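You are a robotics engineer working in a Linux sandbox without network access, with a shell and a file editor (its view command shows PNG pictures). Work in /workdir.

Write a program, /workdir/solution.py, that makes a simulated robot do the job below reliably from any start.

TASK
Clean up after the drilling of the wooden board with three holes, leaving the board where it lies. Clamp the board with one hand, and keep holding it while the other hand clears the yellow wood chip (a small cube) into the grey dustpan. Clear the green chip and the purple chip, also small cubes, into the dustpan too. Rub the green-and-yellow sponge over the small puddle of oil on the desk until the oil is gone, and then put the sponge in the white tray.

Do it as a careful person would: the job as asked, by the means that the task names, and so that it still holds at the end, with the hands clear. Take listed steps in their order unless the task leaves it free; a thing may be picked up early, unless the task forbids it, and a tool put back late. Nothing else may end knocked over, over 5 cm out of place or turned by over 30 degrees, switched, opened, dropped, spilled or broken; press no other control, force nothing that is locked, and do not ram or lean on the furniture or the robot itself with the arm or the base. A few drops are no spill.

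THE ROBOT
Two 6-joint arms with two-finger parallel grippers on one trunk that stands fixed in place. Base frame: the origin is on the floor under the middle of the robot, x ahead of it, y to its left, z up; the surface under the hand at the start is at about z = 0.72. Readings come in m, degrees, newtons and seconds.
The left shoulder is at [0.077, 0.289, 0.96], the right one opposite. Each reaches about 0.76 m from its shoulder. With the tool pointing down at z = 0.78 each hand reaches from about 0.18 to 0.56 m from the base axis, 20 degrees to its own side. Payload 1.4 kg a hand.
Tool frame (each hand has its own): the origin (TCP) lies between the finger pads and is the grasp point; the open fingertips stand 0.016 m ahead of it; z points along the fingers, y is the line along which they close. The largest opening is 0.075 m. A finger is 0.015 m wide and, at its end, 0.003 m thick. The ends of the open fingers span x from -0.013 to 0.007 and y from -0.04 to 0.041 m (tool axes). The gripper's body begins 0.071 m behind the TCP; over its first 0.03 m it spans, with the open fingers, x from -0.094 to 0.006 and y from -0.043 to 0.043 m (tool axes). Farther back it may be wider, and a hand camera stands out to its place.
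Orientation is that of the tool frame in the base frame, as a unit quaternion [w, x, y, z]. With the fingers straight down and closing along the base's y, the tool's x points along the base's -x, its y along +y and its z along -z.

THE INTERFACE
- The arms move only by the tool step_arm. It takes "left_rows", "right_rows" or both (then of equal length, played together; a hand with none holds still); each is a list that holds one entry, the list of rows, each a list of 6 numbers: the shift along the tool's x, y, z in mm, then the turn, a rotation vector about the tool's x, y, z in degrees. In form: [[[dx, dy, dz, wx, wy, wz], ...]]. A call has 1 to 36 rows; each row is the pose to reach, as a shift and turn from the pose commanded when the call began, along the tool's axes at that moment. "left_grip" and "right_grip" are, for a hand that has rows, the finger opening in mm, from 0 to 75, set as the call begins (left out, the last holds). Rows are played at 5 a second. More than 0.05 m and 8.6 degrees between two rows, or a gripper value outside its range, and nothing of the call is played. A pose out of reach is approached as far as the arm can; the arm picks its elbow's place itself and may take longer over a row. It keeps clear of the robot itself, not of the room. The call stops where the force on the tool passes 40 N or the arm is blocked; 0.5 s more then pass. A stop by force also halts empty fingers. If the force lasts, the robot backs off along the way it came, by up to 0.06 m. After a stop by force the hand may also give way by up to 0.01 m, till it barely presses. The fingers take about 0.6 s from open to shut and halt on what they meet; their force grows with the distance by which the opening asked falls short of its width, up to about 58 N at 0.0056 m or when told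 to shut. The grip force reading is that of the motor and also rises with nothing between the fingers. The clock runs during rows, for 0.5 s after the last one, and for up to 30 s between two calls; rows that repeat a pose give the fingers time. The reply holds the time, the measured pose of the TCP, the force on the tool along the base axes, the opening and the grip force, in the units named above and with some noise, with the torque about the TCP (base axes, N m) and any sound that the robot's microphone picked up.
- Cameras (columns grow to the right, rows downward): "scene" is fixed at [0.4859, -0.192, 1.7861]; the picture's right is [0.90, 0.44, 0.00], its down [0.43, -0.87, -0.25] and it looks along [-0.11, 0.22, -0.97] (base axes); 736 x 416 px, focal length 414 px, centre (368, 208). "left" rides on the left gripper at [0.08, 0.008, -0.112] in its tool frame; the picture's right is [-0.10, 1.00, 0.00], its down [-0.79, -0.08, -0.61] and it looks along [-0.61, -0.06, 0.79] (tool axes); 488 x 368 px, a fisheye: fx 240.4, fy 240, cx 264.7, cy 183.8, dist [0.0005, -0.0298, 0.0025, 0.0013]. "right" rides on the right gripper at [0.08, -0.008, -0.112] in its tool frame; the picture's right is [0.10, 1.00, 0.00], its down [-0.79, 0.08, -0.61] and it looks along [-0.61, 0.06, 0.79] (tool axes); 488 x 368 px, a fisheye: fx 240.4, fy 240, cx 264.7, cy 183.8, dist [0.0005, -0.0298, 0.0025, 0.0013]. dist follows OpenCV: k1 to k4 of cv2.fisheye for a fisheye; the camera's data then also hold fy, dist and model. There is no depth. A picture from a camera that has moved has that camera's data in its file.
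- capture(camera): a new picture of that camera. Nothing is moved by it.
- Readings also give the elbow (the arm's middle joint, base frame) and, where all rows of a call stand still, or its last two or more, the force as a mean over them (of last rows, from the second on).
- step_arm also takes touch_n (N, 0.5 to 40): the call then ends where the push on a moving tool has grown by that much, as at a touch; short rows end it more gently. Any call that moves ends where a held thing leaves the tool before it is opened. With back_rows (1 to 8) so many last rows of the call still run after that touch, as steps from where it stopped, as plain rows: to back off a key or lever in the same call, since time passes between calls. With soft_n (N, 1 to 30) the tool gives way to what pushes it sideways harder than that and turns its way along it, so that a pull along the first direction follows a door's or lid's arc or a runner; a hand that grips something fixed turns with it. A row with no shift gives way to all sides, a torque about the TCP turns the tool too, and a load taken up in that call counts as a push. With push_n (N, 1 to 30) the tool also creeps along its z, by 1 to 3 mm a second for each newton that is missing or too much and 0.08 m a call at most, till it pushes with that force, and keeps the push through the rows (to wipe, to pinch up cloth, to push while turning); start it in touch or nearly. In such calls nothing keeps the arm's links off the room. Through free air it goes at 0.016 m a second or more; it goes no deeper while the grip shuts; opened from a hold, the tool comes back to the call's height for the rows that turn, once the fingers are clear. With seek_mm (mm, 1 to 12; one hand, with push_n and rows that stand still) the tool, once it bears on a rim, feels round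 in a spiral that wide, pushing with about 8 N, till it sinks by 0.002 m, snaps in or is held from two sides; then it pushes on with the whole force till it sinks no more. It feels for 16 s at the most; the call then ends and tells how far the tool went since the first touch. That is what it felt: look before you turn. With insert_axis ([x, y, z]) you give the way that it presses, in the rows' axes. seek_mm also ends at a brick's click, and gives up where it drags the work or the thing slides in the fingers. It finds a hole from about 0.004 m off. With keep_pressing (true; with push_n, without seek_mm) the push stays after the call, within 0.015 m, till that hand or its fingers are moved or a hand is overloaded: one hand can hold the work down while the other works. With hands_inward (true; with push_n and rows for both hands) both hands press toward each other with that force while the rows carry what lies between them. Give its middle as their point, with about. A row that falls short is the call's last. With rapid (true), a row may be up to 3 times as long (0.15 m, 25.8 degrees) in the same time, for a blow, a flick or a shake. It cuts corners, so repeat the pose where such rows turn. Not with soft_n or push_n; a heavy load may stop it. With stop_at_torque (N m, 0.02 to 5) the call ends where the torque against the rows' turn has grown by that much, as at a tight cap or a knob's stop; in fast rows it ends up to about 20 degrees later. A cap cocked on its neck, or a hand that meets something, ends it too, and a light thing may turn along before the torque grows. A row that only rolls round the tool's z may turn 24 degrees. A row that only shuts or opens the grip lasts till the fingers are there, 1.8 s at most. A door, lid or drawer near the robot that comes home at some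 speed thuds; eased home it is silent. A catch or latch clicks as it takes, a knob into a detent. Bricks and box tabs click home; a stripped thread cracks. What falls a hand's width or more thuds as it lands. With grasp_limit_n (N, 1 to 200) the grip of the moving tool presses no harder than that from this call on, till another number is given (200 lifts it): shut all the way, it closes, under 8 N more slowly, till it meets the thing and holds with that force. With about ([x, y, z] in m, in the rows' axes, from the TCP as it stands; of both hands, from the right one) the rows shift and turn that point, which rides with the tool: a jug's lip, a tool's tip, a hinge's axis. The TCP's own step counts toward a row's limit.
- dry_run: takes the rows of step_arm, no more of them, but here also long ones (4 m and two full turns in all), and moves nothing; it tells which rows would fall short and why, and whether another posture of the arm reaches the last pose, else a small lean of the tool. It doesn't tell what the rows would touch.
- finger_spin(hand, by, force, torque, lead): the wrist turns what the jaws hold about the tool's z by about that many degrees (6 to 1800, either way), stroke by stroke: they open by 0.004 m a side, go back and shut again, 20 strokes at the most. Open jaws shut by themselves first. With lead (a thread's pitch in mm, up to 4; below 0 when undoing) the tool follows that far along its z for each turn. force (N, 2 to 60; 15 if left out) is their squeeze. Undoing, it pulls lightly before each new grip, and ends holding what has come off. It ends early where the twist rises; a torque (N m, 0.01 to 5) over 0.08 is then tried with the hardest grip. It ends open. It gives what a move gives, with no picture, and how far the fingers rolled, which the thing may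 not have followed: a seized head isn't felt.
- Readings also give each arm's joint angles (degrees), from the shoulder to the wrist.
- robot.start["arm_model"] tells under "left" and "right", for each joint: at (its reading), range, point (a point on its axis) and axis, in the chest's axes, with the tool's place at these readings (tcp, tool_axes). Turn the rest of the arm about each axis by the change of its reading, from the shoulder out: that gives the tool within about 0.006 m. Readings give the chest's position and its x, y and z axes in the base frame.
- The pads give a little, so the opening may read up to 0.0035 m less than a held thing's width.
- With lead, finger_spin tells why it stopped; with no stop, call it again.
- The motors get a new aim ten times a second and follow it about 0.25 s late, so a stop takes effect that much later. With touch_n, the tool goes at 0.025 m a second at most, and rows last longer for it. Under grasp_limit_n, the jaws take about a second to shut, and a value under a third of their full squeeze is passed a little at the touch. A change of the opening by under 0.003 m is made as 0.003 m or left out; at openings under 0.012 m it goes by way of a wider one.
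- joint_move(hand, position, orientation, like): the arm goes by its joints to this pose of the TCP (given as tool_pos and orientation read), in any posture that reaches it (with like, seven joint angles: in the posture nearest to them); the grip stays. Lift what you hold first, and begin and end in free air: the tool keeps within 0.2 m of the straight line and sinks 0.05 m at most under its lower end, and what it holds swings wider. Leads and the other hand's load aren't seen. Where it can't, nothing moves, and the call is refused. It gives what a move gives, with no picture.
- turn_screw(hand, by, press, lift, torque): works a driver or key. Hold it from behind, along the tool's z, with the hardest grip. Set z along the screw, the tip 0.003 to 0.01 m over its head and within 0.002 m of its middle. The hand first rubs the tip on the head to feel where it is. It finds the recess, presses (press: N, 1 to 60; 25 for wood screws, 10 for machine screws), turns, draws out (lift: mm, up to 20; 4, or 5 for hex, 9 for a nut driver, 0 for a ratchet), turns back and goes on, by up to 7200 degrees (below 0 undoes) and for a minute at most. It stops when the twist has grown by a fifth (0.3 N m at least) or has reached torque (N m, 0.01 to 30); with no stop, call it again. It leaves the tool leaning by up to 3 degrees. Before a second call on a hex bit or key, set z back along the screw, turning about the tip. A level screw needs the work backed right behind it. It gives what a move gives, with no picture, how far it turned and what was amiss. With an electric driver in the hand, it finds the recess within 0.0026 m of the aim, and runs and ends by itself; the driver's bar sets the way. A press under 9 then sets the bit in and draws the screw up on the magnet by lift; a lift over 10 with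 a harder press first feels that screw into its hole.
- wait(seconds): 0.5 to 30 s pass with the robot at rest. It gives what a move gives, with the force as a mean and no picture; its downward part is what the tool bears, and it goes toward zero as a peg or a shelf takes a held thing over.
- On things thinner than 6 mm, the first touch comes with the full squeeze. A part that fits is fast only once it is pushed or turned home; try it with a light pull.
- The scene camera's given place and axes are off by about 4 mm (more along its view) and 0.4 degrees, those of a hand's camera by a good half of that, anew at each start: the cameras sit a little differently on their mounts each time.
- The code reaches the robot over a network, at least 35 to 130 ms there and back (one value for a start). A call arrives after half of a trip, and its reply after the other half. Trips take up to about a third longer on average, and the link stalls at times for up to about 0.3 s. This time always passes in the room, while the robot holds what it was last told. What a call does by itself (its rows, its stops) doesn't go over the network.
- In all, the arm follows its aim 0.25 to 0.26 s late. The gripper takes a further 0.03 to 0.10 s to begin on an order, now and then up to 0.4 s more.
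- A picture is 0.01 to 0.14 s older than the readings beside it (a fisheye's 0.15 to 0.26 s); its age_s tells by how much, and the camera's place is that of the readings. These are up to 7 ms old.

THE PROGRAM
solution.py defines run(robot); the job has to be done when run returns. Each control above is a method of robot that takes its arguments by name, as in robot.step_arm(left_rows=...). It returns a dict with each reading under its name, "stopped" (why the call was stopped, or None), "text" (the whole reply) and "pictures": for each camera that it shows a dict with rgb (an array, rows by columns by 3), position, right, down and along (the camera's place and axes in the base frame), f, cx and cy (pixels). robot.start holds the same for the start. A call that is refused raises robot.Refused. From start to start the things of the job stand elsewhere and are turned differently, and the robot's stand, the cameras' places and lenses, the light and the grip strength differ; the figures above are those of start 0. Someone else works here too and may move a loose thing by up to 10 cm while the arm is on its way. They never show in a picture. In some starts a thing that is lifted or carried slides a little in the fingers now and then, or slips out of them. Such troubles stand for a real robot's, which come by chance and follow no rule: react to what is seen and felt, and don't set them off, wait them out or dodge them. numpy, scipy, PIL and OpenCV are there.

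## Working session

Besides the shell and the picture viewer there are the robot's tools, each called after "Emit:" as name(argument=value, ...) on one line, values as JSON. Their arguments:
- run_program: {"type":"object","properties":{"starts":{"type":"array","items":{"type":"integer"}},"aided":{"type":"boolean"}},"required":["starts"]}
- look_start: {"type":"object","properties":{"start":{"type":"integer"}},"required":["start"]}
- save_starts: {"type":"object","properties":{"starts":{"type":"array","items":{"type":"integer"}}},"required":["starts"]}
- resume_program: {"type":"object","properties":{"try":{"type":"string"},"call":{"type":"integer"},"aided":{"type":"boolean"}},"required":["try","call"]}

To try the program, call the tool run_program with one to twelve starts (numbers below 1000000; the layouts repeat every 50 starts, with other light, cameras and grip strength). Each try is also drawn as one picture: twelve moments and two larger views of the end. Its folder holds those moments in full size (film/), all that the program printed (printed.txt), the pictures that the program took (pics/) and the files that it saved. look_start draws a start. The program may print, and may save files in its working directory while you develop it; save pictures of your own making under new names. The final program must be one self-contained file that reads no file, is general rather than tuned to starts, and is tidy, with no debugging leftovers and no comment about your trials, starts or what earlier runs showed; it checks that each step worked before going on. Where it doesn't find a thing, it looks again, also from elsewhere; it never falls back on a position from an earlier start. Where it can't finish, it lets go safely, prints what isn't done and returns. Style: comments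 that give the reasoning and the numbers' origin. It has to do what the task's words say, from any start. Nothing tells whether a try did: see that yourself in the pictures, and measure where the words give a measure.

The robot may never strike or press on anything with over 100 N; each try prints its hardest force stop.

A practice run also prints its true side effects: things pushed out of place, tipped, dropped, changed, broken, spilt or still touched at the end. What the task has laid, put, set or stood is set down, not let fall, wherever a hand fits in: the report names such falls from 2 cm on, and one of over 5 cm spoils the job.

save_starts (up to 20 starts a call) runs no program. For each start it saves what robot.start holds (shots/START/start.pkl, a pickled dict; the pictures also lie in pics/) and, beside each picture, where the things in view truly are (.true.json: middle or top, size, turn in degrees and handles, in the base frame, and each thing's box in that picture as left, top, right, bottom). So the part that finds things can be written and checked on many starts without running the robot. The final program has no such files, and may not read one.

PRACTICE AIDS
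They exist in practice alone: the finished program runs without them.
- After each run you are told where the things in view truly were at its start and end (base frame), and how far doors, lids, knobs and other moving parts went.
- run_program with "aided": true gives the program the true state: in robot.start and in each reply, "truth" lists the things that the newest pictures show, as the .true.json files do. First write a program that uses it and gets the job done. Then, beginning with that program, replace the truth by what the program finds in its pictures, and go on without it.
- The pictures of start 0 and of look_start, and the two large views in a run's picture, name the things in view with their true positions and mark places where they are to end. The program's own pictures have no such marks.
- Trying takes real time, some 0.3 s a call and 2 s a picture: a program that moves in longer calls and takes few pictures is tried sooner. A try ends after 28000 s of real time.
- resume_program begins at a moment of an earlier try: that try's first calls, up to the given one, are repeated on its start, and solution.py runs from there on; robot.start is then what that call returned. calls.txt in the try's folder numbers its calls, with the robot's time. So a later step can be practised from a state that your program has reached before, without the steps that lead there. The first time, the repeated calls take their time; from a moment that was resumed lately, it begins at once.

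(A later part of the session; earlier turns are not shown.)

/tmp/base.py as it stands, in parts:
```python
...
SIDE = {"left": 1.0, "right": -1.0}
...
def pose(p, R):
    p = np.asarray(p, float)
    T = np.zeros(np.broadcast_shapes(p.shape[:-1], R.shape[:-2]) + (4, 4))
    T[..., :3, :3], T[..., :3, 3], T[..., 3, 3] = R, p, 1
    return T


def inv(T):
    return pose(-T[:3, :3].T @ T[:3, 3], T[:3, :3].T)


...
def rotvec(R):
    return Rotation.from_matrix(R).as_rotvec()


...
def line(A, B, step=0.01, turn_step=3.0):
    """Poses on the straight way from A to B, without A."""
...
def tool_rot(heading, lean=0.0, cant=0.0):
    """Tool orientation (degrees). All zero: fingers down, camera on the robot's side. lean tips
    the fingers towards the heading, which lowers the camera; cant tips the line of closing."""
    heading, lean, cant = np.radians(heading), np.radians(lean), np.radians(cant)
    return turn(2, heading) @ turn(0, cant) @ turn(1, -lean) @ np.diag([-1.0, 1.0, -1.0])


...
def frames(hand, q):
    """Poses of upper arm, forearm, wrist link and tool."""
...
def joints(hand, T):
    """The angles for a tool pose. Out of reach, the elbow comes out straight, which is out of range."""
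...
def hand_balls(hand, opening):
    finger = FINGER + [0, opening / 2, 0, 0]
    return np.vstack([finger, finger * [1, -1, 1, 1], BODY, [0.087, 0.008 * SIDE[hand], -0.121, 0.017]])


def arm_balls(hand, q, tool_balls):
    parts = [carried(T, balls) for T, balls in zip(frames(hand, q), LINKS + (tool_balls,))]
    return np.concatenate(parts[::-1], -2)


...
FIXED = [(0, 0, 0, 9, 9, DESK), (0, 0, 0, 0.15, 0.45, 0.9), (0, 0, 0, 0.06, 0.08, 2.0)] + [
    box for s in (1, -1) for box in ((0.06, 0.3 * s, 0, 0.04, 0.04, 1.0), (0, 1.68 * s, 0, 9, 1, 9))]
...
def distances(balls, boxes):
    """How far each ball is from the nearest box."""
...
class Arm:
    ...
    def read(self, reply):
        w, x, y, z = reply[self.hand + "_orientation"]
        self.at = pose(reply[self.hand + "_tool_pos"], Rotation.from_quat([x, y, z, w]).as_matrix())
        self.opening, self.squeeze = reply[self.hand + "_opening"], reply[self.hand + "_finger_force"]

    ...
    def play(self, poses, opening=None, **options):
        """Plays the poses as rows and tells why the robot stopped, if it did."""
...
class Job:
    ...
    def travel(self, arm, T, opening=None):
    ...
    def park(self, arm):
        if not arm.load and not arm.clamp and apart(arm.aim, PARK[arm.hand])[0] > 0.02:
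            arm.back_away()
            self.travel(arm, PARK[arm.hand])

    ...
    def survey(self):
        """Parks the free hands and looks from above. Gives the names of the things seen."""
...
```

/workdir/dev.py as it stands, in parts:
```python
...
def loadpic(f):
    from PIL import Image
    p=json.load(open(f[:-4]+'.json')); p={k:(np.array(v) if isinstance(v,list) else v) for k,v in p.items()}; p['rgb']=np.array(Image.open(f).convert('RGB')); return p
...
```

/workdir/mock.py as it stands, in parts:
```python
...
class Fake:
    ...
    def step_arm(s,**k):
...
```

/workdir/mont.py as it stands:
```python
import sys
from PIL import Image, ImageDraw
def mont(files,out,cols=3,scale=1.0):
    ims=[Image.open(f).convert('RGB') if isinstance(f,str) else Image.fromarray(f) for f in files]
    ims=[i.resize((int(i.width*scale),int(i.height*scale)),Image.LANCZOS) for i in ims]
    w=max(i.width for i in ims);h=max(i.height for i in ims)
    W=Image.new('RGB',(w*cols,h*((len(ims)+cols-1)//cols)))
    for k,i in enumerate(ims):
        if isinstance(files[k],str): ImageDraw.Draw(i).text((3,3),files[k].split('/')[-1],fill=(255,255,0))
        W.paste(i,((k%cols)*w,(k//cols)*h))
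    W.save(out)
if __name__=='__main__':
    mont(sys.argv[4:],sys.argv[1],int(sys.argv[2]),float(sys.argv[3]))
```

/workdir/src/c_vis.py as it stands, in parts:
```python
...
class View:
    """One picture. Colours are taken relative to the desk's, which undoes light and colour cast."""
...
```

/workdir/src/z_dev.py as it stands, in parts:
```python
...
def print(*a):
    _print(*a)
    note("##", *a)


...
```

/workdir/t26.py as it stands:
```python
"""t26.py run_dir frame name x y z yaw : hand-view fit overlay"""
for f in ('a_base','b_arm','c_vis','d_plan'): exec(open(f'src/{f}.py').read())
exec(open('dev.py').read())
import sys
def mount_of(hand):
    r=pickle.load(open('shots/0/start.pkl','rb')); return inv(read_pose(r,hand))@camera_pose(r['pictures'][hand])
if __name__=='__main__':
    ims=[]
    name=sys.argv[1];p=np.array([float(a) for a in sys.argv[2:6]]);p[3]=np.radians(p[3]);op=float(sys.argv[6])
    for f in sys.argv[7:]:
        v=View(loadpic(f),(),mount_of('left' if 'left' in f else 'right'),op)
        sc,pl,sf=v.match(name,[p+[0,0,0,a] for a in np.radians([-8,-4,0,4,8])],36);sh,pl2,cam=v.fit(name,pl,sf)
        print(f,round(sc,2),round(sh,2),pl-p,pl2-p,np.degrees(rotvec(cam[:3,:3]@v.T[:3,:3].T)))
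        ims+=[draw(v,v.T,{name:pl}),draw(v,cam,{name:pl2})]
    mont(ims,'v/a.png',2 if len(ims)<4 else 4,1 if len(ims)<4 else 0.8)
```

```bash
cd /workdir; sed -n '1,/hand on the board is in the way/p' runs/017_start22/log.txt | grep -v capture | sed -e 's/TEXT.*\(right hand out[^|]*\)|.*/TEXT \1/' -e 's/^TEXT stopped.*//' | cut -c1-200 | head -90
```

```text
  [1] 4.6 l n20 at [0.271 0.471 0.978] e [ 1.   0.6 -2.2] 0.2 F [4. 2. 0.] o 74.9 g 0.1  
  [2] 8.3 r n16 at [ 0.271 -0.469  0.981] e [0.6 1.4 0.9] 0.2 F [1. 1. 0.] o 74.9 g 0.1  
survey boa(0.618 -0.130 0.720 102) pan(0.601 0.272 0.720 181) tra(0.387 -0.295 0.720 54) spo(0.671 -0.302 0.720 76) yel(0.686 -0.115 0.746 56) gre(0.456 -0.010 0.720 39) pur(0.687 0.103 0.720 31) unse
plan left yellow inf 0.0s None None
plan right yellow 24.0 1.7s pick 5.2 [ 0.679 -0.128  0.769] h+71 l50 c-10 partner 1.0 [ 0.525 -0.139  0.75 ] h-78 l50 c0 gap 39
  [5] 19.9 l n38 at [ 0.527 -0.138  0.807] e [1.9 1.2 7.2] 1.0 F [-3.  2.  2.] o 35.1 g 0.0  
sight board [-7.7  3.   0. ] -0.9 dz -14.3 tilt [3.1 0.2] share 0.84
  [7] 21.3 l n3 at [ 0.511 -0.134  0.794] e [ -4.2   1.8 -12.5] 1.5 F [ 6. -4. -2.] o 35.1 g 0.1  
  [8] 22.2 l n2 at [ 0.52  -0.138  0.798] e [-0.8 -1.3 -0.9] 0.3 F [ 5. -4.  0.] o 35.1 g 0.0  
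  [9] 23.4 l n3 at [ 0.519 -0.136  0.794] e [ 0.8 -2.9  6.6] 1.0 F [ 2. -1.  1.] o 35.1 g 0.2  
sight board [-6.3  6.5  0. ] -0.7 dz -14.6 tilt [3.  0.4] share 0.85
  [11] 24.5 l n2 at [ 0.518 -0.134  0.79 ] e [ 0.7 -4.7  9.6] 1.2 F [ 5. -4. -0.] o 35.1 g 0.0  
  [12] 25.5 l n2 at [ 0.518 -0.131  0.786] e [-0.1 -4.2  9. ] 1.1 F [-4.  2.  2.] o 35.1 g 0.1  
  [13] 26.6 l n3 at [ 0.517 -0.13   0.766] e [-1.4 -2.9 10.1] 0.7 F [-5.  3.  2.] o 35.1 g 0.1  
  [14] 27.6 l n2 at [ 0.52  -0.132  0.764] e [-0.1 -2.7 10. ] 0.7 F [-7.  4.  3.] o 35.1 g 0.0  
arrived board
  [15] 30.2 l n1 at [ 0.52  -0.132  0.764] e [ 0.2 -3.6  9.4] 0.9 F [-2.  1.  2.] o 14.6 g 16.0 ['grasp_limit_n'] 
plan right yellow 20.6 1.1s pick 5.2 [ 0.679 -0.128  0.769] h+71 l50 c-10 partner 0.0 [ 0.52  -0.132  0.764] h-78 l53 c0 gap 45
  [17] 38.1 r n27 at [ 0.678 -0.13   0.818] e [-0.9 -1.6 -1.9] 0.7 F [-8. -2. -1.] o 60.1 g 0.1  
sight yellow [20.2 11.2  0. ] 3.2 dz 18.0 tilt [ 1.6 -2.8] share 0.97
  [19] 38.9 r n4 at [ 0.679 -0.129  0.81 ] e [-22.3 -13.6   6.5] 4.0 F [-4. -1.  0.] o 60.1 g 0.1  
  [20] 39.7 r n5 at [ 0.674 -0.13   0.792] e [-48.4 -26.1  24.4] 7.1 F [ 3.  1. -4.] o 60.1 g 0.1  it fell short
TEXT right hand out of reach, approached as far as the arm can: row 1 (row 1: the arm is stretched; short by 0.01 m and 1.0 degrees) 
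## Setback: the right arm was stopped: it fell short
  [22] 41.5 r n1 at [ 0.679 -0.129  0.802] e [ 5.2  1.  10.2] 1.6 F [ 3.  1. -2.] o 60.1 g 0.1 ['grasp_limit_n'] 
  [23] 42.2 r n5 at [ 0.679 -0.129  0.802] e [-21.  -11.5   0.6] 3.3 F [ 4.  1. -2.] o 60.1 g 0.0  
  [24] 48.1 r n27 at [ 0.315 -0.471  0.96 ] e [ 45.2  -1.  -19.5] 9.3 F [-4.  1. -2.] o 60.1 g 0.0  stopped in row 24 (right hand): the arm was blocked; the com
TEXT clock: 48.1 | left_tool_pos: [0.5204, -0.1331, 0.7646] | left_orientation: [0.349, 0.564, 0.692, -0.284] | left_wrist_force: [0.5, -1.2, -0.6] | left_torque: [-0.02, -0.03, -0.01] | left_opening:
## Setback: the right arm was stopped: stopped in row 24 (right hand): the arm was blocked; the commanded pose is now the measured one
  [26] 50.3 r n3 at [ 0.272 -0.469  0.977] e [ 2.   1.2 -3.4] 0.6 F [-3.  3. -3.] o 60.1 g 0.1  
survey boa(0.618 -0.130 0.720 102) pan(0.601 0.272 0.720 181) tra(0.387 -0.295 0.720 54) spo(0.671 -0.302 0.720 76) yel(0.689 -0.114 0.746 57) gre(0.456 -0.010 0.720 39) pur(0.687 0.103 0.720 31) unse
plan left yellow inf 0.0s None None
plan right yellow 15.5 0.7s pick 0.9 [ 0.685 -0.12   0.763] h+57 l55 c0 partner 0.0 [ 0.525 -0.139  0.75 ] h-78 l50 c0 gap 52
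plan right yellow 14.7 0.6s pick 0.9 [ 0.685 -0.12   0.763] h+57 l55 c0 partner 0.0 [ 0.52  -0.133  0.764] h-78 l53 c0 gap 52
  [29] 58.5 r n27 at [ 0.698 -0.128  0.829] e [12.1 -7.4 16.6] 2.0 F [8. 1. 2.] o 60.1 g 0.1  
sight yellow [9.9 7.7 0. ] 1.1 dz 26.5 tilt [ 2.  -2.7] share 0.96
  [31] 60.1 r n5 at [ 0.697 -0.115  0.786] e [13.8 -9.7 17.1] 2.6 F [6. 0. 0.] o 60.1 g 0.1  
  [32] 61.5 r n4 at [ 0.694 -0.114  0.756] e [ 12.6 -11.2  14.3] 2.1 F [ 2. -1.  2.] o 60.1 g 0.0  
  [33] 62.5 r n2 at [ 0.693 -0.113  0.751] e [  9.9 -11.2   6.8] 1.7 F [-8. -0.  1.] o 60.1 g 0.1  
sight yellow NONE 0.4323496527615047
## Setback: the right hand doesn't see the yellow
  [36] 64.6 r n1 at [ 0.693 -0.113  0.751] e [ 10.  -11.1   7. ] 1.8 F [-8. -1.  1.] o 60.1 g 0.1 ['grasp_limit_n'] 
  [37] 66.4 r n6 at [ 0.692 -0.119  0.769] e [ -3.4  -6.  -17.4] 2.6 F [ 8.  2. -4.] o 60.1 g 0.1  
  [38] 72.4 r n28 at [ 0.335 -0.467  0.956] e [ 65.2   3.3 -24.1] 10.9 F [-4.  2. -2.] o 60.1 g 0.2  stopped in row 24 (right hand): the arm was blocked; the com
TEXT clock: 72.4 | left_tool_pos: [0.5201, -0.1331, 0.7646] | left_orientation: [0.349, 0.564, 0.692, -0.285] | left_wrist_force: [2.0, -1.3, 0.0] | left_torque: [0.01, -0.01, 0.05] | left_opening: 0.
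## Setback: the right arm was stopped: stopped in row 24 (right hand): the arm was blocked; the commanded pose is now the measured one
  [40] 74.8 r n4 at [ 0.276 -0.473  0.982] e [ 6.2 -2.6  1.5] 1.4 F [ 3. -2.  1.] o 60.1 g 0.0  
survey boa(0.618 -0.130 0.720 102) pan(0.601 0.273 0.720 181) tra(0.387 -0.295 0.720 54) spo(0.671 -0.302 0.720 76) gre(0.456 -0.010 0.720 39) pur(0.687 0.103 0.720 32) yel(0.690 -0.114 0.746 56) unse
plan left yellow inf 0.0s None None
plan right yellow 16.3 0.7s pick 0.9 [ 0.685 -0.12   0.763] h+56 l55 c0 partner 0.0 [ 0.525 -0.139  0.75 ] h-78 l50 c0 gap 52
plan right yellow 15.5 0.6s pick 0.9 [ 0.685 -0.12   0.763] h+56 l55 c0 partner 0.0 [ 0.52  -0.133  0.765] h-78 l54 c-0 gap 52
  [43] 83.0 r n27 at [ 0.691 -0.126  0.823] e [ 5.2 -5.9 10.6] 1.4 F [-1. -0.  1.] o 60.1 g 0.2  
sight yellow [11.7  8.3  0. ] 2.5 dz 20.0 tilt [ 1.8 -2.5] share 0.94
  [45] 84.5 r n4 at [ 0.694 -0.113  0.779] e [ 1.7 -7.1 -3.1] 1.5 F [ 7.  0. -0.] o 60.1 g 0.1  
  [46] 85.8 r n3 at [ 0.706 -0.111  0.781] e [10.2 -6.  13.1] 2.4 F [-9. -1.  2.] o 60.1 g 0.0  
  [47] 87.0 r n3 at [ 0.697 -0.112  0.765] e [10.  -5.9 12.9] 2.2 F [ 6.  1. -0.] o 60.1 g 0.0  
sight yellow NONE None
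## Setback: the right hand doesn't see the yellow
  [50] 89.0 r n1 at [ 0.696 -0.112  0.763] e [ 8.5 -6.1 11.2] 1.9 F [-1.  0.  1.] o 60.1 g 0.1 ['grasp_limit_n'] 
  [51] 90.7 r n6 at [ 0.689 -0.117  0.764] e [ -8.2  -4.6 -28.3] 3.8 F [11.  2. -6.] o 60.1 g 0.2  
  [53] 97.5 r n28 at [ 0.265 -0.464  0.97 ] e [-5.1  5.5 -9.8] 3.8 F [-1.  2. -4.] o 60.1 g 0.0  
survey boa(0.618 -0.130 0.720 102) pan(0.601 0.272 0.720 181) tra(0.387 -0.295 0.720 54) spo(0.671 -0.302 0.720 76) gre(0.456 -0.010 0.720 39) pur(0.687 0.103 0.720 32) yel(0.690 -0.114 0.746 55) unse
plan left yellow inf 0.0s None None
plan right yellow 16.9 0.7s pick 1.9 [ 0.684 -0.118  0.764] h+40 l45 c0 partner 0.0 [ 0.525 -0.139  0.75 ] h-78 l50 c0 gap 46
plan right yellow 16.1 0.6s pick 1.9 [ 0.684 -0.118  0.764] h+40 l45 c0 partner 0.0 [ 0.52  -0.133  0.764] h-78 l53 c-0 gap 46
  [56] 105.8 r n28 at [ 0.688 -0.134  0.818] e [  3.4 -15.4   3.8] 2.1 F [3. 0. 0.] o 60.1 g 0.0  
sight yellow NONE 0.40793052273137226
## Setback: the right hand doesn't see the yellow
  [60] 113.7 r n28 at [ 0.276 -0.472  0.972] e [ 5.7 -1.8 -7.7] 1.5 F [ 4. -1.  1.] o 60.1 g 0.0  
survey boa(0.618 -0.130 0.720 102) pan(0.601 0.272 0.720 181) tra(0.387 -0.295 0.720 54) spo(0.671 -0.302 0.720 76) gre(0.456 -0.010 0.720 39) pur(0.687 0.103 0.720 31) yel(0.689 -0.113 0.746 56) unse
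plan left yellow inf 0.0s None None
plan right yellow 17.1 0.7s pick 0.9 [ 0.685 -0.119  0.763] h+56 l55 c0 partner 0.0 [ 0.525 -0.139  0.75 ] h-78 l50 c0 gap 52
plan right yellow 16.3 0.6s pick 0.9 [ 0.685 -0.119  0.763] h+56 l55 c0 partner 0.0 [ 0.52  -0.133  0.765] h-78 l53 c-0 gap 52
  [63] 121.9 r n27 at [ 0.687 -0.118  0.821] e [1.7 1.2 8.2] 1.0 F [-7. -2.  1.] o 60.1 g 0.1  
sight yellow [13.5  7.4  0. ] 2.2 dz 19.6 tilt [ 2.  -2.9] share 0.97
  [65] 123.4 r n4 at [ 0.695 -0.113  0.781] e [-2.2  0.1 -3.9] 0.8 F [ 4.  0. -1.] o 60.1 g 0.0  
  [66] 124.5 r n3 at [ 0.708 -0.109  0.783] e [ 7.2  3.1 13.8] 2.5 F [ 6.  0. -0.] o 60.1 g 0.1  
  [67] 125.7 r n3 at [ 0.696 -0.112  0.758] e [4.1 3.4 5.8] 1.8 F [ 6.  1. -0.] o 60.1 g 0.0  
sight yellow NONE None
## Setback: the right hand doesn't see the yellow
  [69] 127.0 l n1 at [ 0.52  -0.133  0.765] e [-0.2 -3.8 10.4] 1.0 F [-1. -0.  1.] o 34.6 g 0.0 ['grasp_limit_n'] 
  [70] 129.2 l n8 at [ 0.516 -0.131  0.81 ] e [-2.1  0.9 -4.9] 0.6 F [ 1. -1. -3.] o 34.6 g 0.1  
  [72] 137.7 l n37 at [0.276 0.471 0.977] e [ 5.8  1.3 -2.7] 1.5 F [3. 2. 1.] o 34.6 g 0.0  
  [73] 139.4 r n6 at [ 0.703 -0.11   0.801] e [3.8 2.2 8.1] 2.1 F [-12.  -3.   1.] o 60.1 g 0.0  
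  [75] 146.2 r n28 at [ 0.275 -0.472  0.971] e [ 5.2 -1.5 -8.6] 1.5 F [ 0. -2. -0.] o 60.1 g 0.1  
plan left green 0.5 0.1s pick 0.5 [ 0.452 -0.005  0.745] h-51 l20 c0 partner 0.0 [ 0.275 -0.472  0.971] h-19 l1 c1 gap 381
  [77] 153.2 l n29 at [ 0.452 -0.005  0.807] e [ 0.6 -0.4 11.6] 1.1 F [-4.  4.  0.] o 59.5 g 0.0  
sight green [-6. -7.  0.] 1.4 dz -4.4 tilt [ 0.7 -0.4] share 1.00
  [79] 154.3 l n2 at [ 0.446 -0.012  0.799] e [ 1.2 -0.5 10.7] 1.2 F [-3.  3.  1.] o 59.5 g 0.0  
  [80] 155.7 l n4 at [ 0.448 -0.015  0.777] e [ 3.5 -3.4 15.2] 1.8 F [-1.  1.  2.] o 59.5 g 0.1  
```

```bash
cd /workdir; ls runs/017_start22/pics | grep right.png | head -12 | tr '\n' ' '; P=runs/017_start22/pics; python3 mont.py v/a.png 4 0.7 $(ls $P/*_right.png | sed -n '2,9p')
```

```text
000_right.png 023_right.png 038_right.png 043_right.png 055_right.png 060_right.png 071_right.png 080_right.png 084_right.png 158_right.png 162_right.png 181_right.png 
```

View /workdir/v/a.png

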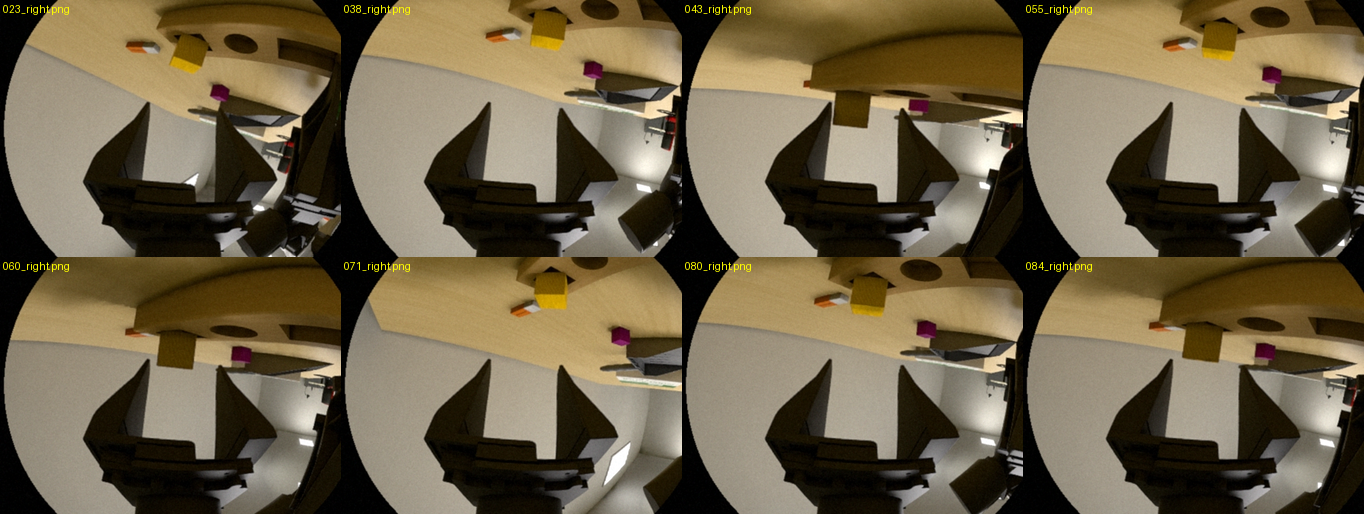

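```bash
cd /workdir; cat > t35.py <<'EOF'
exec(open('t26.py').read().split("if __name__")[0])
for f,pts in (('043',dict(chip=(242,155),board=(300,95),boardtop=(330,128),desk=(80,100),floor=(240,220))),('060',dict(chip=(252,135),board=(300,70),boardtop=(290,105),desk=(100,100))),('071',dict(chip=(300,35),top=(300,62),board=(330,8),desk=(180,60)))):
    w=View(loadpic(f'runs/017_start22/pics/{f}_right.png'),(),mount_of('right'),0.06)
    print(f,{k:[round(float(getattr(w,n)[v-2:v+3,u-2:u+3].mean()),2) for n in ('light','red','blue')] for k,(u,v) in pts.items()})
EOF
python3 t35.py; grep -v -e capture -e "^  \[" -e "^TEXT" runs/017_start30/log.txt | sed -e 's/; the commanded.*//' -e 's/ unseen.*//' | cut -c1-190 | head -64
```

```text
043 {'chip': [-0.62, 0.13, -1.84], 'board': [-0.44, 0.15, -1.24], 'boardtop': [-0.09, 0.05, 0.03], 'desk': [0.54, -0.05, 0.24], 'floor': [0.58, -0.15, 0.49]}
060 {'chip': [-0.71, 0.16, -1.96], 'board': [-0.61, 0.18, -1.37], 'boardtop': [-0.47, 0.11, -0.53], 'desk': [0.33, -0.03, 0.05]}
071 {'chip': [-0.65, 0.18, -2.29], 'top': [0.08, 0.09, -2.97], 'board': [-0.43, 0.1, -0.3], 'desk': [0.01, -0.01, -0.04]}
survey boa(0.530 -0.053 0.720 2) pan(0.678 0.303 0.720 176) tra(0.462 -0.276 0.720 108) spo(0.632 -0.283 0.720 96) yel(0.532 -0.122 0.746 49) gre(0.368 0.016 0.720 61) pur(0.687 -0.094 0.720
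plan left yellow inf 1.8s None None
plan right yellow 13.4 2.4s pick 0.7 [ 0.526 -0.129  0.768] h+49 l40 c0 partner 0.2 [0.552 0.02  0.751] h-88 l45 c0 gap 57
sight board [ -2.2 -15.    0. ] 0.8 dz -4.9 tilt [2.4 0.3] share 0.90
sight board [ -3.5 -14.8   0. ] 0.7 dz -6.1 tilt [2.3 0.3] share 0.80
arrived board
plan right yellow 13.5 1.0s pick 0.6 [ 0.529 -0.119  0.772] h-41 l10 c0 partner 0.0 [0.548 0.006 0.754] h-87 l47 c0 gap 53
sight yellow [ -2.8 -18.    0. ] -3.1 dz 4.9 tilt [ 1.5 -0.7] share 1.00
sight yellow [  0.1 -18.1   0. ] -2.7 dz 4.6 tilt [ 2.1 -1.8] share 1.00
arrived yellow
put right yellow
sight yellow [ 0.9 -5.8  0. ] 0.0 dz 4.5 tilt [ 0.  -0.7] share 0.90
survey boa(0.530 -0.053 0.720 2) pan(0.678 0.303 0.720 176) tra(0.462 -0.276 0.720 108) spo(0.632 -0.283 0.720 96) gre(0.368 0.016 0.720 61) pur(0.687 -0.094 0.720 51) yel(0.360 -0.096 0.720
plan left yellow 3.4 1.6s pick 1.7 [ 0.364 -0.092  0.741] h-130 l20 c0 partner 0.6 [ 0.534 -0.148  0.751] h+92 l40 c0 gap 44
sight board [ -2.1 -10.    0. ] -2.2 dz 9.3 tilt [ 3.3 -2.9] share 0.98
sight board [ -0.4 -11.1   0. ] -2.3 dz 8.5 tilt [ 3.2 -3.9] share 1.00
arrived board
plan left yellow 3.4 0.2s pick 1.8 [ 0.364 -0.092  0.74 ] h-130 l25 c0 partner 0.0 [ 0.53  -0.158  0.742] h+90 l37 c4 gap 46
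sight yellow [ -6.9 -23.1   0. ] 0.4 dz -2.5 tilt [ 1.  -0.1] share 0.96
sight yellow [ -8.5 -21.7   0. ] 0.9 dz -4.4 tilt [ 1.2 -0.3] share 0.92
arrived yellow
put left yellow
sight pan [ -2.8 -12.4   0. ] 2.2 dz -1.2 tilt [1.5 2.6] share 0.82
sight yellow [ -7.1 -17.3   0. ] 4.1 dz -3.3 tilt [-0.1 -0. ] share 1.00
survey boa(0.530 -0.053 0.720 2) pan(0.678 0.303 0.720 176) tra(0.462 -0.276 0.720 108) spo(0.633 -0.284 0.720 96) gre(0.368 0.016 0.720 61) pur(0.687 -0.094 0.720 51) yel(0.670 0.302 0.725 
plan left green 0.8 0.3s pick 0.6 [0.373 0.024 0.743] h-119 l35 c0 partner 0.0 [ 0.273 -0.471  0.981] h-20 l0 c0 gap 353
sight green [ -4.4 -20.8   0. ] 2.7 dz -2.7 tilt [0.1 0.3] share 1.00
sight green [ -4.9 -18.3   0. ] 3.1 dz -3.8 tilt [0.5 0.5] share 1.00
arrived green
put left green
sight pan [ -1.5 -16.4   0. ] 1.5 dz -0.4 tilt [1.6 2.4] share 0.81
sight green [  6.9 -20.8   0. ] 1.1 dz -1.2 tilt [0.9 0. ] share 0.67
survey boa(0.526 -0.054 0.720 2) pan(0.678 0.303 0.720 176) tra(0.462 -0.276 0.720 108) spo(0.632 -0.283 0.720 96) pur(0.687 -0.094 0.720 50) yel(0.671 0.302 0.725 -14) gre(0.674 0.235 0.725
plan left purple inf 0.0s None None
plan right purple 3.5 0.2s pick 1.7 [ 0.681 -0.098  0.738] h+35 l45 c0 partner 0.0 [0.274 0.471 0.984] h+20 l1 c0 gap 495
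sight purple [  6.8 -11.6   0. ] -2.0 dz 16.1 tilt [-0.5 -3. ] share 1.00
sight purple [ 11.7 -11.5   0. ] -1.8 dz 17.5 tilt [ 0.3 -3.7] share 1.00
## Setback: the right hand doesn't get to the purple
survey boa(0.526 -0.054 0.720 2) pan(0.678 0.303 0.720 176) tra(0.462 -0.276 0.720 108) spo(0.632 -0.283 0.720 96) pur(0.687 -0.094 0.720 50) yel(0.671 0.302 0.725 -15) gre(0.674 0.235 0.725
plan left purple inf 0.0s None None
plan right purple 4.3 0.4s pick 1.7 [ 0.681 -0.098  0.738] h+35 l45 c0 partner 0.0 [0.273 0.471 0.984] h+20 l1 c0 gap 495
sight purple [  7.7 -11.8   0. ] -2.4 dz 16.1 tilt [-0.1 -3.3] share 1.00
sight purple [ 13.3 -10.7   0. ] -2.1 dz 17.7 tilt [ 0.3 -3.9] share 1.00
## Setback: the right hand doesn't get to the purple
survey boa(0.526 -0.054 0.720 2) pan(0.678 0.303 0.720 176) tra(0.462 -0.276 0.720 108) spo(0.632 -0.283 0.720 96) pur(0.687 -0.094 0.720 50) yel(0.671 0.302 0.725 -14) gre(0.674 0.235 0.725
plan left purple inf 0.0s None None
plan right purple 4.6 0.4s pick 2.9 [ 0.682 -0.1    0.737] h+50 l50 c0 partner 0.0 [0.273 0.471 0.984] h+20 l1 c0 gap 504
sight purple [  8.2 -10.    0. ] -2.9 dz 16.2 tilt [ 0.2 -3.5] share 1.00
sight purple [ 14.6 -10.2   0. ] -1.2 dz 15.8 tilt [ 0.7 -4.8] share 1.00
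arrived purple
put right purple
## Setback: the right arm was stopped: stopped in row 17 (right hand): the arm was blocked
survey boa(0.350 -0.043 0.720 67) pan(0.678 0.303 0.720 176) tra(0.462 -0.276 0.720 108) spo(0.637 -0.285 0.720 96) yel(0.671 0.302 0.725 -15) gre(0.674 0.235 0.725 -2)
put right purple
sight purple [0.7 7.3 0. ] 2.7 dz 13.1 tilt [ 1.4 -2.4] share 1.00
survey boa(0.351 -0.043 0.720 67) pan(0.678 0.303 0.720 176) tra(0.462 -0.276 0.720 108) spo(0.637 -0.285 0.720 96) yel(0.671 0.302 0.725 -16) gre(0.674 0.235 0.725 -2) pur(0.443 0.148 0.720
plan left purple 0.8 0.2s pick 0.6 [0.441 0.157 0.743] h-81 l35 c0 partner 0.0 [ 0.274 -0.472  0.974] h-19 l-0 c1 gap 485
sight purple [ -1.6 -19.7   0. ] -1.0 dz -2.2 tilt [-0.3 -0.1] share 1.00
sight purple [ -3.  -17.2   0. ] -0.9 dz -2.2 tilt [0.6 0.1] share 1.00
arrived purple
put left purple
sight pan [  0.8 -11.2   0. ] 2.6 dz -3.0 tilt [1.1 2.8] share 0.83
sight purple [  1.1 -16.3   0. ] 1.4 dz -4.0 tilt [ 0.9 -0.1] share 0.76
survey boa(0.351 -0.043 0.720 67) pan(0.678 0.303 0.720 176) tra(0.462 -0.276 0.720 108) spo(0.637 -0.285 0.720 96) yel(0.671 0.302 0.725 -14) gre(0.674 0.235 0.725 -2) pur(0.680 0.367 0.725
```

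```bash
cd /workdir; grep -B14 -A3 "stopped in row 17 (right hand): the arm was blocked; the commanded" runs/017_start30/log.txt | grep -v "^TEXT" | cut -c1-170 | head -22; grep -B9 -m1 "doesn't get to the purple" runs/017_start30/log.txt | cut -c1-150;  grep -v -e capture -e "^  \[" -e "^TEXT" runs/017_start30/log.txt | sed -e 's/; the commanded.*//' -e 's/ unseen.*//' -e 's/survey.*\(spo([^)]*)\).*/survey \1/' | cut -c1-120 | sed -n '65,100p'
```

```text
  [152] 254.8 r n4 at [ 0.695 -0.106  0.78 ] e [ 3.   4.8 12.9] 0.6 F [5. 2. 2.] o 60.1 g 0.0  
  [153] 256.4 r n5 at [ 0.689 -0.109  0.74 ] e [1.8 4.9 9.3] 0.5 F [-2.  1.  2.] o 60.1 g 0.1  
  [154] 257.3 r n2 at [ 0.687 -0.11   0.736] e [-0.9  4.2  2.2] 0.6 F [-8. -0.  2.] o 60.1 g 0.1  
  [155] capture right
sight purple [ 14.6 -10.2   0. ] -1.2 dz 15.8 tilt [ 0.7 -4.8] share 1.00
  [156] 258.4 r n2 at [ 0.688 -0.111  0.723] e [ -9.9   2.9 -18.7] 2.5 F [ 8.  2. -4.] o 60.1 g 0.1  
  [157] 259.6 r n3 at [ 0.703 -0.108  0.758] e [-3.3  4.7 -5. ] 1.0 F [ 6.  1. -2.] o 60.1 g 0.0  
  [158] 261.2 r n5 at [ 0.703 -0.109  0.735] e [3.  5.3 8.7] 1.2 F [ 4.  1. -0.] o 60.1 g 0.1  
  [159] 262.5 r n3 at [ 0.694 -0.11   0.72 ] e [0.5 4.8 7.3] 0.7 F [ 2.  1. -1.] o 60.1 g 0.0  
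arrived purple
  [161] 266.0 r n1 at [ 0.69  -0.113  0.712] e [-3.3  2.5 -1. ] 1.4 F [2. 2. 0.] o 29.7 g 28.6 ['grasp_limit_n'] 
  [162] 268.0 r n7 at [ 0.693 -0.109  0.758] e [ -3.9   0.4 -13.9] 1.5 F [ 3.  1. -3.] o 29.7 g 27.9  
put right purple
  [163] 272.6 r n17 at [0.384 0.077 0.809] e [-2.1 -7.3 -2.1] 1.5 F [-3. -3. -1.] o 29.7 g 28.7  stopped in row 17 (right hand): the arm was blocked; the com
## Setback: the right arm was stopped: stopped in row 17 (right hand): the arm was blocked; the commanded pose is now the measured one
  [165] capture scene
survey boa(0.350 -0.043 0.720 67) pan(0.678 0.303 0.720 176) tra(0.462 -0.276 0.720 108) spo(0.637 -0.285 0.720 96) yel(0.671 0.302 0.725 -15) gre(0.674 0.235 0.725 -2) u
put right purple
  [116] 199.7 r n3 at [ 0.69  -0.109  0.751] e [0.9 4.4 9.9] 0.9 F [-11.  -2.   2.] o 60.1 g 0.1  
  [117] 200.7 r n2 at [ 0.688 -0.11   0.742] e [0.9 4.1 7.2] 0.9 F [ 6.  2. -0.] o 60.1 g 0.0  
  [118] capture right
sight purple [ 11.7 -11.5   0. ] -1.8 dz 17.5 tilt [ 0.3 -3.7] share 1.00
  [119] 201.8 r n2 at [ 0.692 -0.11   0.743] e [-0.3  3.6  7.2] 0.4 F [-1.  0.  1.] o 60.1 g 0.1  
  [120] 203.0 r n3 at [ 0.695 -0.108  0.724] e [ 2.1  4.8 11. ] 0.4 F [5. 1. 1.] o 60.1 g 0.1  
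  [121] 203.9 r n2 at [ 0.7   -0.108  0.73 ] e [ 9.1  6.3 20.5] 3.0 F [-16.  -4.   4.] o 60.1 g 0.1  
  [122] 204.9 r n2 at [ 0.684 -0.111  0.705] e [-0.1  4.9  5.4] 1.1 F [10.  2.  1.] o 60.1 g 0.4  
  [123] 206.1 r n3 at [ 0.704 -0.106  0.738] e [11.6  7.9 23.1] 4.1 F [-15.  -4.   4.] o 60.1 g 0.1  
## Setback: the right hand doesn't get to the purple
survey spo(0.637 -0.285 0.720 96)
plan right sponge 4.9 0.2s pick 4.0 [ 0.625 -0.318  0.744] h+51 l35 c0 partner 0.0 [0.27  0.47  0.978] h+20 l-0 c1 gap 5
plan left sponge inf 0.0s None None
sight sponge [  1.4 -13.2   0. ] -2.6 dz 8.6 tilt [ 0.7 -5.3] share 1.00
sight sponge [  4.6 -15.3   0. ] -2.6 dz 8.6 tilt [ 0.5 -4.9] share 1.00
arrived sponge
put right sponge
sight sponge [-4. -3.  0.] 6.0 dz 5.1 tilt [ 2.4 -2.6] share 1.00
survey spo(0.568 -0.075 0.720 40)
plan right sponge 14.9 0.4s pick 4.0 [ 0.554 -0.107  0.744] h+85 l35 c0 partner 0.0 [0.269 0.47  0.977] h+20 l-0 c1 gap 
plan left sponge 15.5 0.1s pick 4.2 [ 0.532 -0.082  0.743] h-5 l40 c0 partner 0.0 [ 0.273 -0.473  0.974] h-20 l0 c0 gap 
sight sponge [  3.3 -20.2   0. ] -2.7 dz 7.1 tilt [ 2.8 -5.3] share 1.00
sight sponge [  3.6 -21.4   0. ] -2.6 dz 7.2 tilt [ 2.6 -5.1] share 1.00
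arrived sponge
put right sponge
sight sponge [-4.1 -6.3  0. ] -3.3 dz 9.1 tilt [ 0.7 -5.4] share 1.00
survey spo(0.596 -0.197 0.720 0)
plan right sponge 25.0 0.2s pick 4.0 [ 0.565 -0.182  0.744] h-45 l35 c0 partner 0.0 [0.269 0.47  0.977] h+20 l-0 c1 gap 
plan left sponge inf 0.0s None None
sight sponge [ -2.8 -11.8   0. ] -3.3 dz 2.3 tilt [ 2.  -2.6] share 1.00
sight sponge [ -2.  -12.8   0. ] -3.3 dz 2.8 tilt [ 2.6 -2.1] share 1.00
arrived sponge
put right sponge
sight sponge [-6.3 -4.8  0. ] 14.1 dz 4.6 tilt [ 2.5 -2.1] share 1.00
survey spo(0.565 -0.046 0.720 47)
## Setback: the sponge can't be taken across its width
survey spo(0.565 -0.046 0.720 47)
plan right sponge 35.2 0.2s pick 4.0 [ 0.532 -0.058  0.744] h+2 l35 c0 partner 0.0 [0.269 0.47  0.977] h+20 l-0 c1 gap 4
plan left sponge 34.5 0.1s pick 4.0 [ 0.532 -0.058  0.744] h+2 l35 c0 partner 0.0 [ 0.273 -0.471  0.978] h-20 l-0 c-0 ga
sight sponge [ -7.6 -22.4   0. ] 1.1 dz -6.8 tilt [4.4 0.7] share 1.00
sight sponge [ -8.7 -23.9   0. ] 0.8 dz -7.0 tilt [4.3 0.8] share 1.00
arrived sponge
put left sponge
sight sponge [ 1.2 -3.2  0. ] 4.9 dz -6.6 tilt [2.  0.2] share 1.00
survey spo(0.424 0.153 0.720 -26)
plan right sponge 44.9 0.1s pick 4.0 [0.389 0.152 0.744] h+19 l35 c0 partner 0.0 [0.27  0.469 0.978] h+19 l-1 c-0 gap 20
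```

```bash
cd /workdir; ls runs/017_start30/pics | grep scene.png | head -14 | tr '\n' ' '; python3 mont.py v/a.png 2 0.9 $(ls runs/017_start30/pics/*_scene.png | sed -n '7,8p')
```

```text
000_scene.png 004_scene.png 051_scene.png 1007_scene.png 100_scene.png 1031_scene.png 1033_scene.png 1047_scene.png 1058_scene.png 1083_scene.png 1107_scene.png 1109_scene.png 1134_scene.png 1148_scene.png 
```

View /workdir/v/a.png

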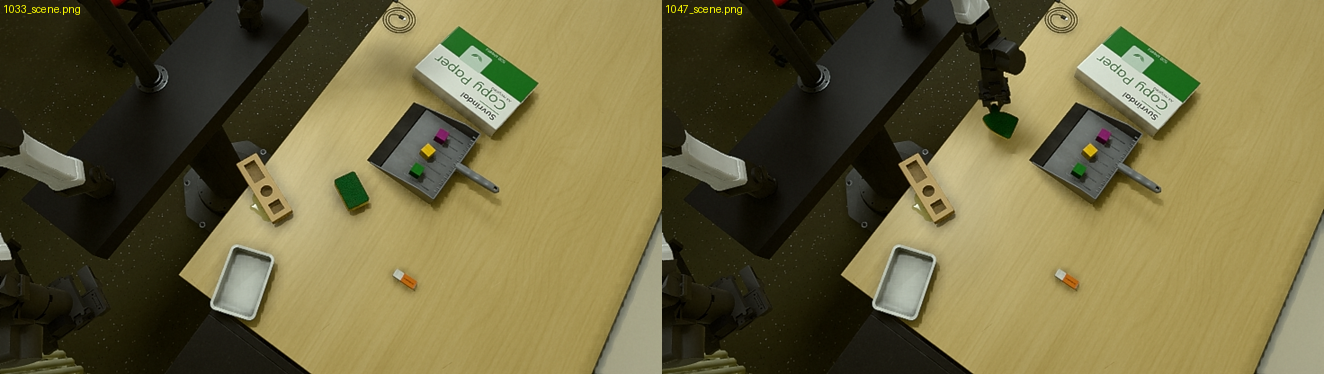

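```bash
cd /workdir; grep -h -m2 "^TEXT" runs/017_start22/log.txt | tail -1 | cut -c330-900; cat /tmp/base.py - > solution.py <<'EOF'

def run(robot):
    job = Job(robot); arm = job.arms[1]
    def tail(r): return " | ".join(l for l in r["text"].split("\n") if not l.startswith(("left", "chest", "clock", "right_t", "right_el", "right_or")))
    arm.aim = arm.at
    r = robot.step_arm(right_rows=[[[0] * 6] * 10], push_n=2, insert_axis=(-arm.aim[2, :3]).tolist()); print(r["right_tool_pos"], tail(r)); print([k for k in r])
    r = robot.step_arm(right_rows=[[[0] * 6] * 2]); print(r["right_tool_pos"], tail(r))
    arm.read(r)
    up = (arm.at[2, :3] * 1000)
    r = robot.step_arm(right_rows=[[[*(up * s), 0, 0, 0] for s in (0.02, 0.04, 0.06, 0.06)]]); print(r["right_tool_pos"])
    r = robot.step_arm(right_rows=[[[*(up * s), 0, 0, 0] for s in (-0.015, -0.03, -0.03)]]); print(r["right_tool_pos"])
    arm.read(r); print(np.degrees(joints("right", arm.at)).round(1), r["right_joint angles"])
    for y in (-0.3, -0.15, 0.0):
        for heading, lean in ((0, 0), (0, 25), (30, 10)):
            out = []
            for x in np.arange(0.33, 0.2, -0.005):
                T = pose([x, y, 0.748], tool_rot(heading, lean)); S = inv(arm.at) @ T
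                if "every row" not in robot.dry_run(right_rows=[[[*(S[:3, 3] * 1000), *np.degrees(rotvec(S[:3, :3]))]]])["text"]:
                    b = arm_balls("right", joints("right", T), hand_balls("right", 0.044))[:-4]
                    print(y, heading, lean, round(x, 3), "model room", (distances(b, FIXED[1:2]).min() * 1000).round(), end="; ")
                    break
EOF
```

```text
0569] | right_tool_pos: [0.3152, -0.471, 0.9605] | right_orientation: [0.037, 0.108, 0.993, 0.029] | right_wrist_force: [-3.7, 1.4, -2.3] | right_torque: [0.05, -0.01, 0.02] | right_opening: 0.0601 | right_finger_force: 0.0 | right_joint angles: [-33.5, 14.6, 0.0, 92.0, 71.2, 85.1, -20.9] | right_elbow: [0.1321, -0.3481, 1.2151] | right joints allow a turn about the tool's z of: [140.0, -100.0] | chest position: [0.0001, -0.0001, 0.9598] | chest axes: [[1.0, 0.0, 0.0], [0.0, 1.0, 0.0], [0.0, 0.0, 1.0]] | stops so far: 1 | stopped in row 24 (right hand): the arm was
```

Emit:
resume_program(try="015_start0", call=108)

```text
start 0: the program crashed; ended at 177 s after 0 calls; force stops 0; side effects: sponge is still touched; picture: runs/018_start0/film.png
truly, at the start (base frame, m): fitting board middle [0.551, -0.111, 0.733], turned 114.0 degrees; yellow block middle [0.615, -0.082, 0.761], turned 159.0 degrees; dustpan top [0.487, 0.274, 0.725], turned -8.0 degrees; green block middle [0.287, 0.014, 0.735], turned 118.0 degrees; purple block middle [0.643, 0.032, 0.735], turned 80.0 degrees; sponge middle [0.528, -0.28, 0.736]; tray top [0.348, -0.279, 0.724], turned 75.0 degrees; sorting tray middle [0.348, -0.279, 0.736], turned 75.0 degrees; dustpan middle [0.45, 0.279, 0.752], turned -8.0 degrees
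truly, at the end (base frame, m): fitting board middle [0.551, -0.11, 0.733], turned 114.0 degrees; yellow block middle [0.479, 0.277, 0.739], turned 150.0 degrees; dustpan top [0.487, 0.274, 0.725], turned -8.0 degrees; green block middle [0.476, 0.221, 0.739], turned 104.0 degrees; purple block middle [0.515, 0.335, 0.739], turned -179.0 degrees; sponge middle [0.36, -0.082, 0.739]; tray top [0.348, -0.279, 0.724], turned 75.0 degrees; sorting tray middle [0.348, -0.279, 0.736], turned 75.0 degrees; USB cable middle [0.311, 0.66, 0.722]; USB cable connector middle [0.316, 0.67, 0.723], turned 0.0 degrees; dustpan middle [0.45, 0.279, 0.752], turned -8.0 degrees; eraser middle [0.75, -0.05, 0.726], turned 180.0 degrees; ream of paper middle [0.62, 0.57, 0.746], turned 170.0 degrees
truly, parts that move: top black filing cabinet drawer slides from 0 (shut) to 415 (open) mm: 0 at the start, 0 to 0 on the way, 0 at the end
Traceback (most recent call last):
  File "solution.py", line 1434, in run
    job = Job(robot); arm = job.arms[1]
  File "solution.py", line 985, in __init__
    self.arms = [Arm(robot, hand) for hand in SIDE]
                 ~~~^^^^^^^^^^^^^
  File "solution.py", line 886, in __init__
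    self.mount = inv(self.at) @ camera_pose(robot.start["pictures"][hand])
                                            ~~~~~~~~~~~~~~~~~~~~~~~^^^^^^
KeyError: 'left'
```

```bash
cd /workdir; sed -i 's/^    job = Job(robot); arm = job.arms\[1\]/    robot.start["pictures"] = {h: robot.capture(camera=h)["pictures"][h] for h in SIDE}; job = Job(robot); arm = job.arms[1]/' solution.py
```

```text
(no output)
```

Emit:
resume_program(try="015_start0", call=108)

```text
start 0: the program ran to its end; ended at 198 s after 114 calls; force stops 0; side effects: sponge is still touched; picture: runs/019_start0/film.png
truly, at the start (base frame, m): fitting board middle [0.551, -0.111, 0.733], turned 114.0 degrees; yellow block middle [0.615, -0.082, 0.761], turned 159.0 degrees; dustpan top [0.487, 0.274, 0.725], turned -8.0 degrees; green block middle [0.287, 0.014, 0.735], turned 118.0 degrees; purple block middle [0.643, 0.032, 0.735], turned 80.0 degrees; sponge middle [0.528, -0.28, 0.736]; tray top [0.348, -0.279, 0.724], turned 75.0 degrees; sorting tray middle [0.348, -0.279, 0.736], turned 75.0 degrees; dustpan middle [0.45, 0.279, 0.752], turned -8.0 degrees
truly, at the end (base frame, m): fitting board middle [0.551, -0.11, 0.733], turned 114.0 degrees; yellow block middle [0.479, 0.277, 0.739], turned 150.0 degrees; dustpan top [0.487, 0.274, 0.725], turned -8.0 degrees; green block middle [0.476, 0.221, 0.739], turned 104.0 degrees; purple block middle [0.515, 0.335, 0.739], turned -179.0 degrees; sponge middle [0.361, -0.082, 0.757]; tray top [0.348, -0.279, 0.724], turned 75.0 degrees; sorting tray middle [0.348, -0.279, 0.736], turned 75.0 degrees; USB cable middle [0.311, 0.66, 0.722]; USB cable connector middle [0.316, 0.67, 0.723], turned 0.0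 degrees; USB cable connector middle [0.257, 0.718, 0.723], turned 180.0 degrees; dustpan middle [0.45, 0.279, 0.752], turned -8.0 degrees; eraser middle [0.75, -0.05, 0.726], turned 180.0 degrees; ream of paper middle [0.62, 0.57, 0.746], turned 170.0 degrees
[0.357, -0.0788, 0.7493] right_wrist_force: [-2.2, -1.3, 4.3] | right_mean force: [-2.46, -1.2, 4.33] | right_opening: 0.0442 | right_finger_force: 6.3 | right_joint angles: [34.1, 42.2, 0.0, 101.9, 32.0, 92.7, 33.7] | right joints allow a turn about the tool's z of: [80.0, -160.0]
['stopped', 'text', 'clock', 'left_tool_pos', 'left_orientation', 'left_wrist_force', 'left_mean force', 'left_torque', 'left_opening', 'left_finger_force', 'left_joint angles', 'left_elbow', 'right_tool_pos', 'right_orientation', 'right_wrist_force', 'right_mean force', 'right_torque', 'right_opening', 'right_finger_force', 'right_joint angles', 'right_elbow', "right joints allow a turn about the tool's z of", 'chest position', 'chest axes', 'pictures']
[0.357, -0.0788, 0.7492] right_wrist_force: [-2.4, -1.0, 5.1] | right_mean force: [-2.34, -1.07, 4.8] | right_opening: 0.0442 | right_finger_force: 7.1 | right_joint angles: [34.1, 42.2, 0.0, 101.9, 32.0, 92.6, 33.7] | right joints allow a turn about the tool's z of: [80.0, -160.0]
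[0.3545, -0.0812, 0.7954]
[0.3583, -0.0786, 0.7744]
[ 34.   38.8 101.   36.   -2.6  33.7] [34.0, 38.8, 0.0, 100.8, 36.1, 92.6, 33.7]
-0.3 0 0 0.255 model room 1.0; -0.3 0 25 0.305 model room 8.0; -0.3 30 10 0.265 model room 10.0; -0.15 0 0 0.255 model room 1.0; -0.15 0 25 0.305 model room 8.0; -0.15 30 10 0.265 model room 10.0; 0.0 0 0 0.255 model room 1.0; 0.0 0 25 0.305 model room 8.0; 0.0 30 10 0.265 model room 10.0;
```

```bash
cd /workdir; cat /tmp/base.py - > solution.py <<'EOF'

def run(robot):
    import pickle
    job = Job(robot); job.survey(); rng = np.random.default_rng(1); log = []
    for arm in job.arms:
        s = SIDE[arm.hand]
        for k, T in enumerate((pose([0.4, 0.1 * s, 0.87], tool_rot(-20 * s, 20)), pose([0.66, 0.13 * s, 0.87], tool_rot(-15 * s, 45)))):
            try:
                job.travel(arm, T)
            except Setback as e:
                print(e)
            q0 = joints(arm.hand, T)
            for i in range(30):
                before = (joints(arm.hand, arm.aim), joints(arm.hand, arm.at))
                q = before[0] + np.radians(rng.normal(size=6) * rng.choice([0.5, 1.5, 3])) - 0.25 * (before[0] - q0)
                P = line(arm.aim, frames(arm.hand, q)[3], 0.012)
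                out = arm.play(P + P[-1:])
                log.append((arm.hand, k, *before, joints(arm.hand, P[-1]), joints(arm.hand, arm.at), out))
        try:
            job.park(arm)
        except Setback as e:
            print(e)
    pickle.dump(log, open("moves.pkl", "wb"))
EOF
```

```text
(no output)
```

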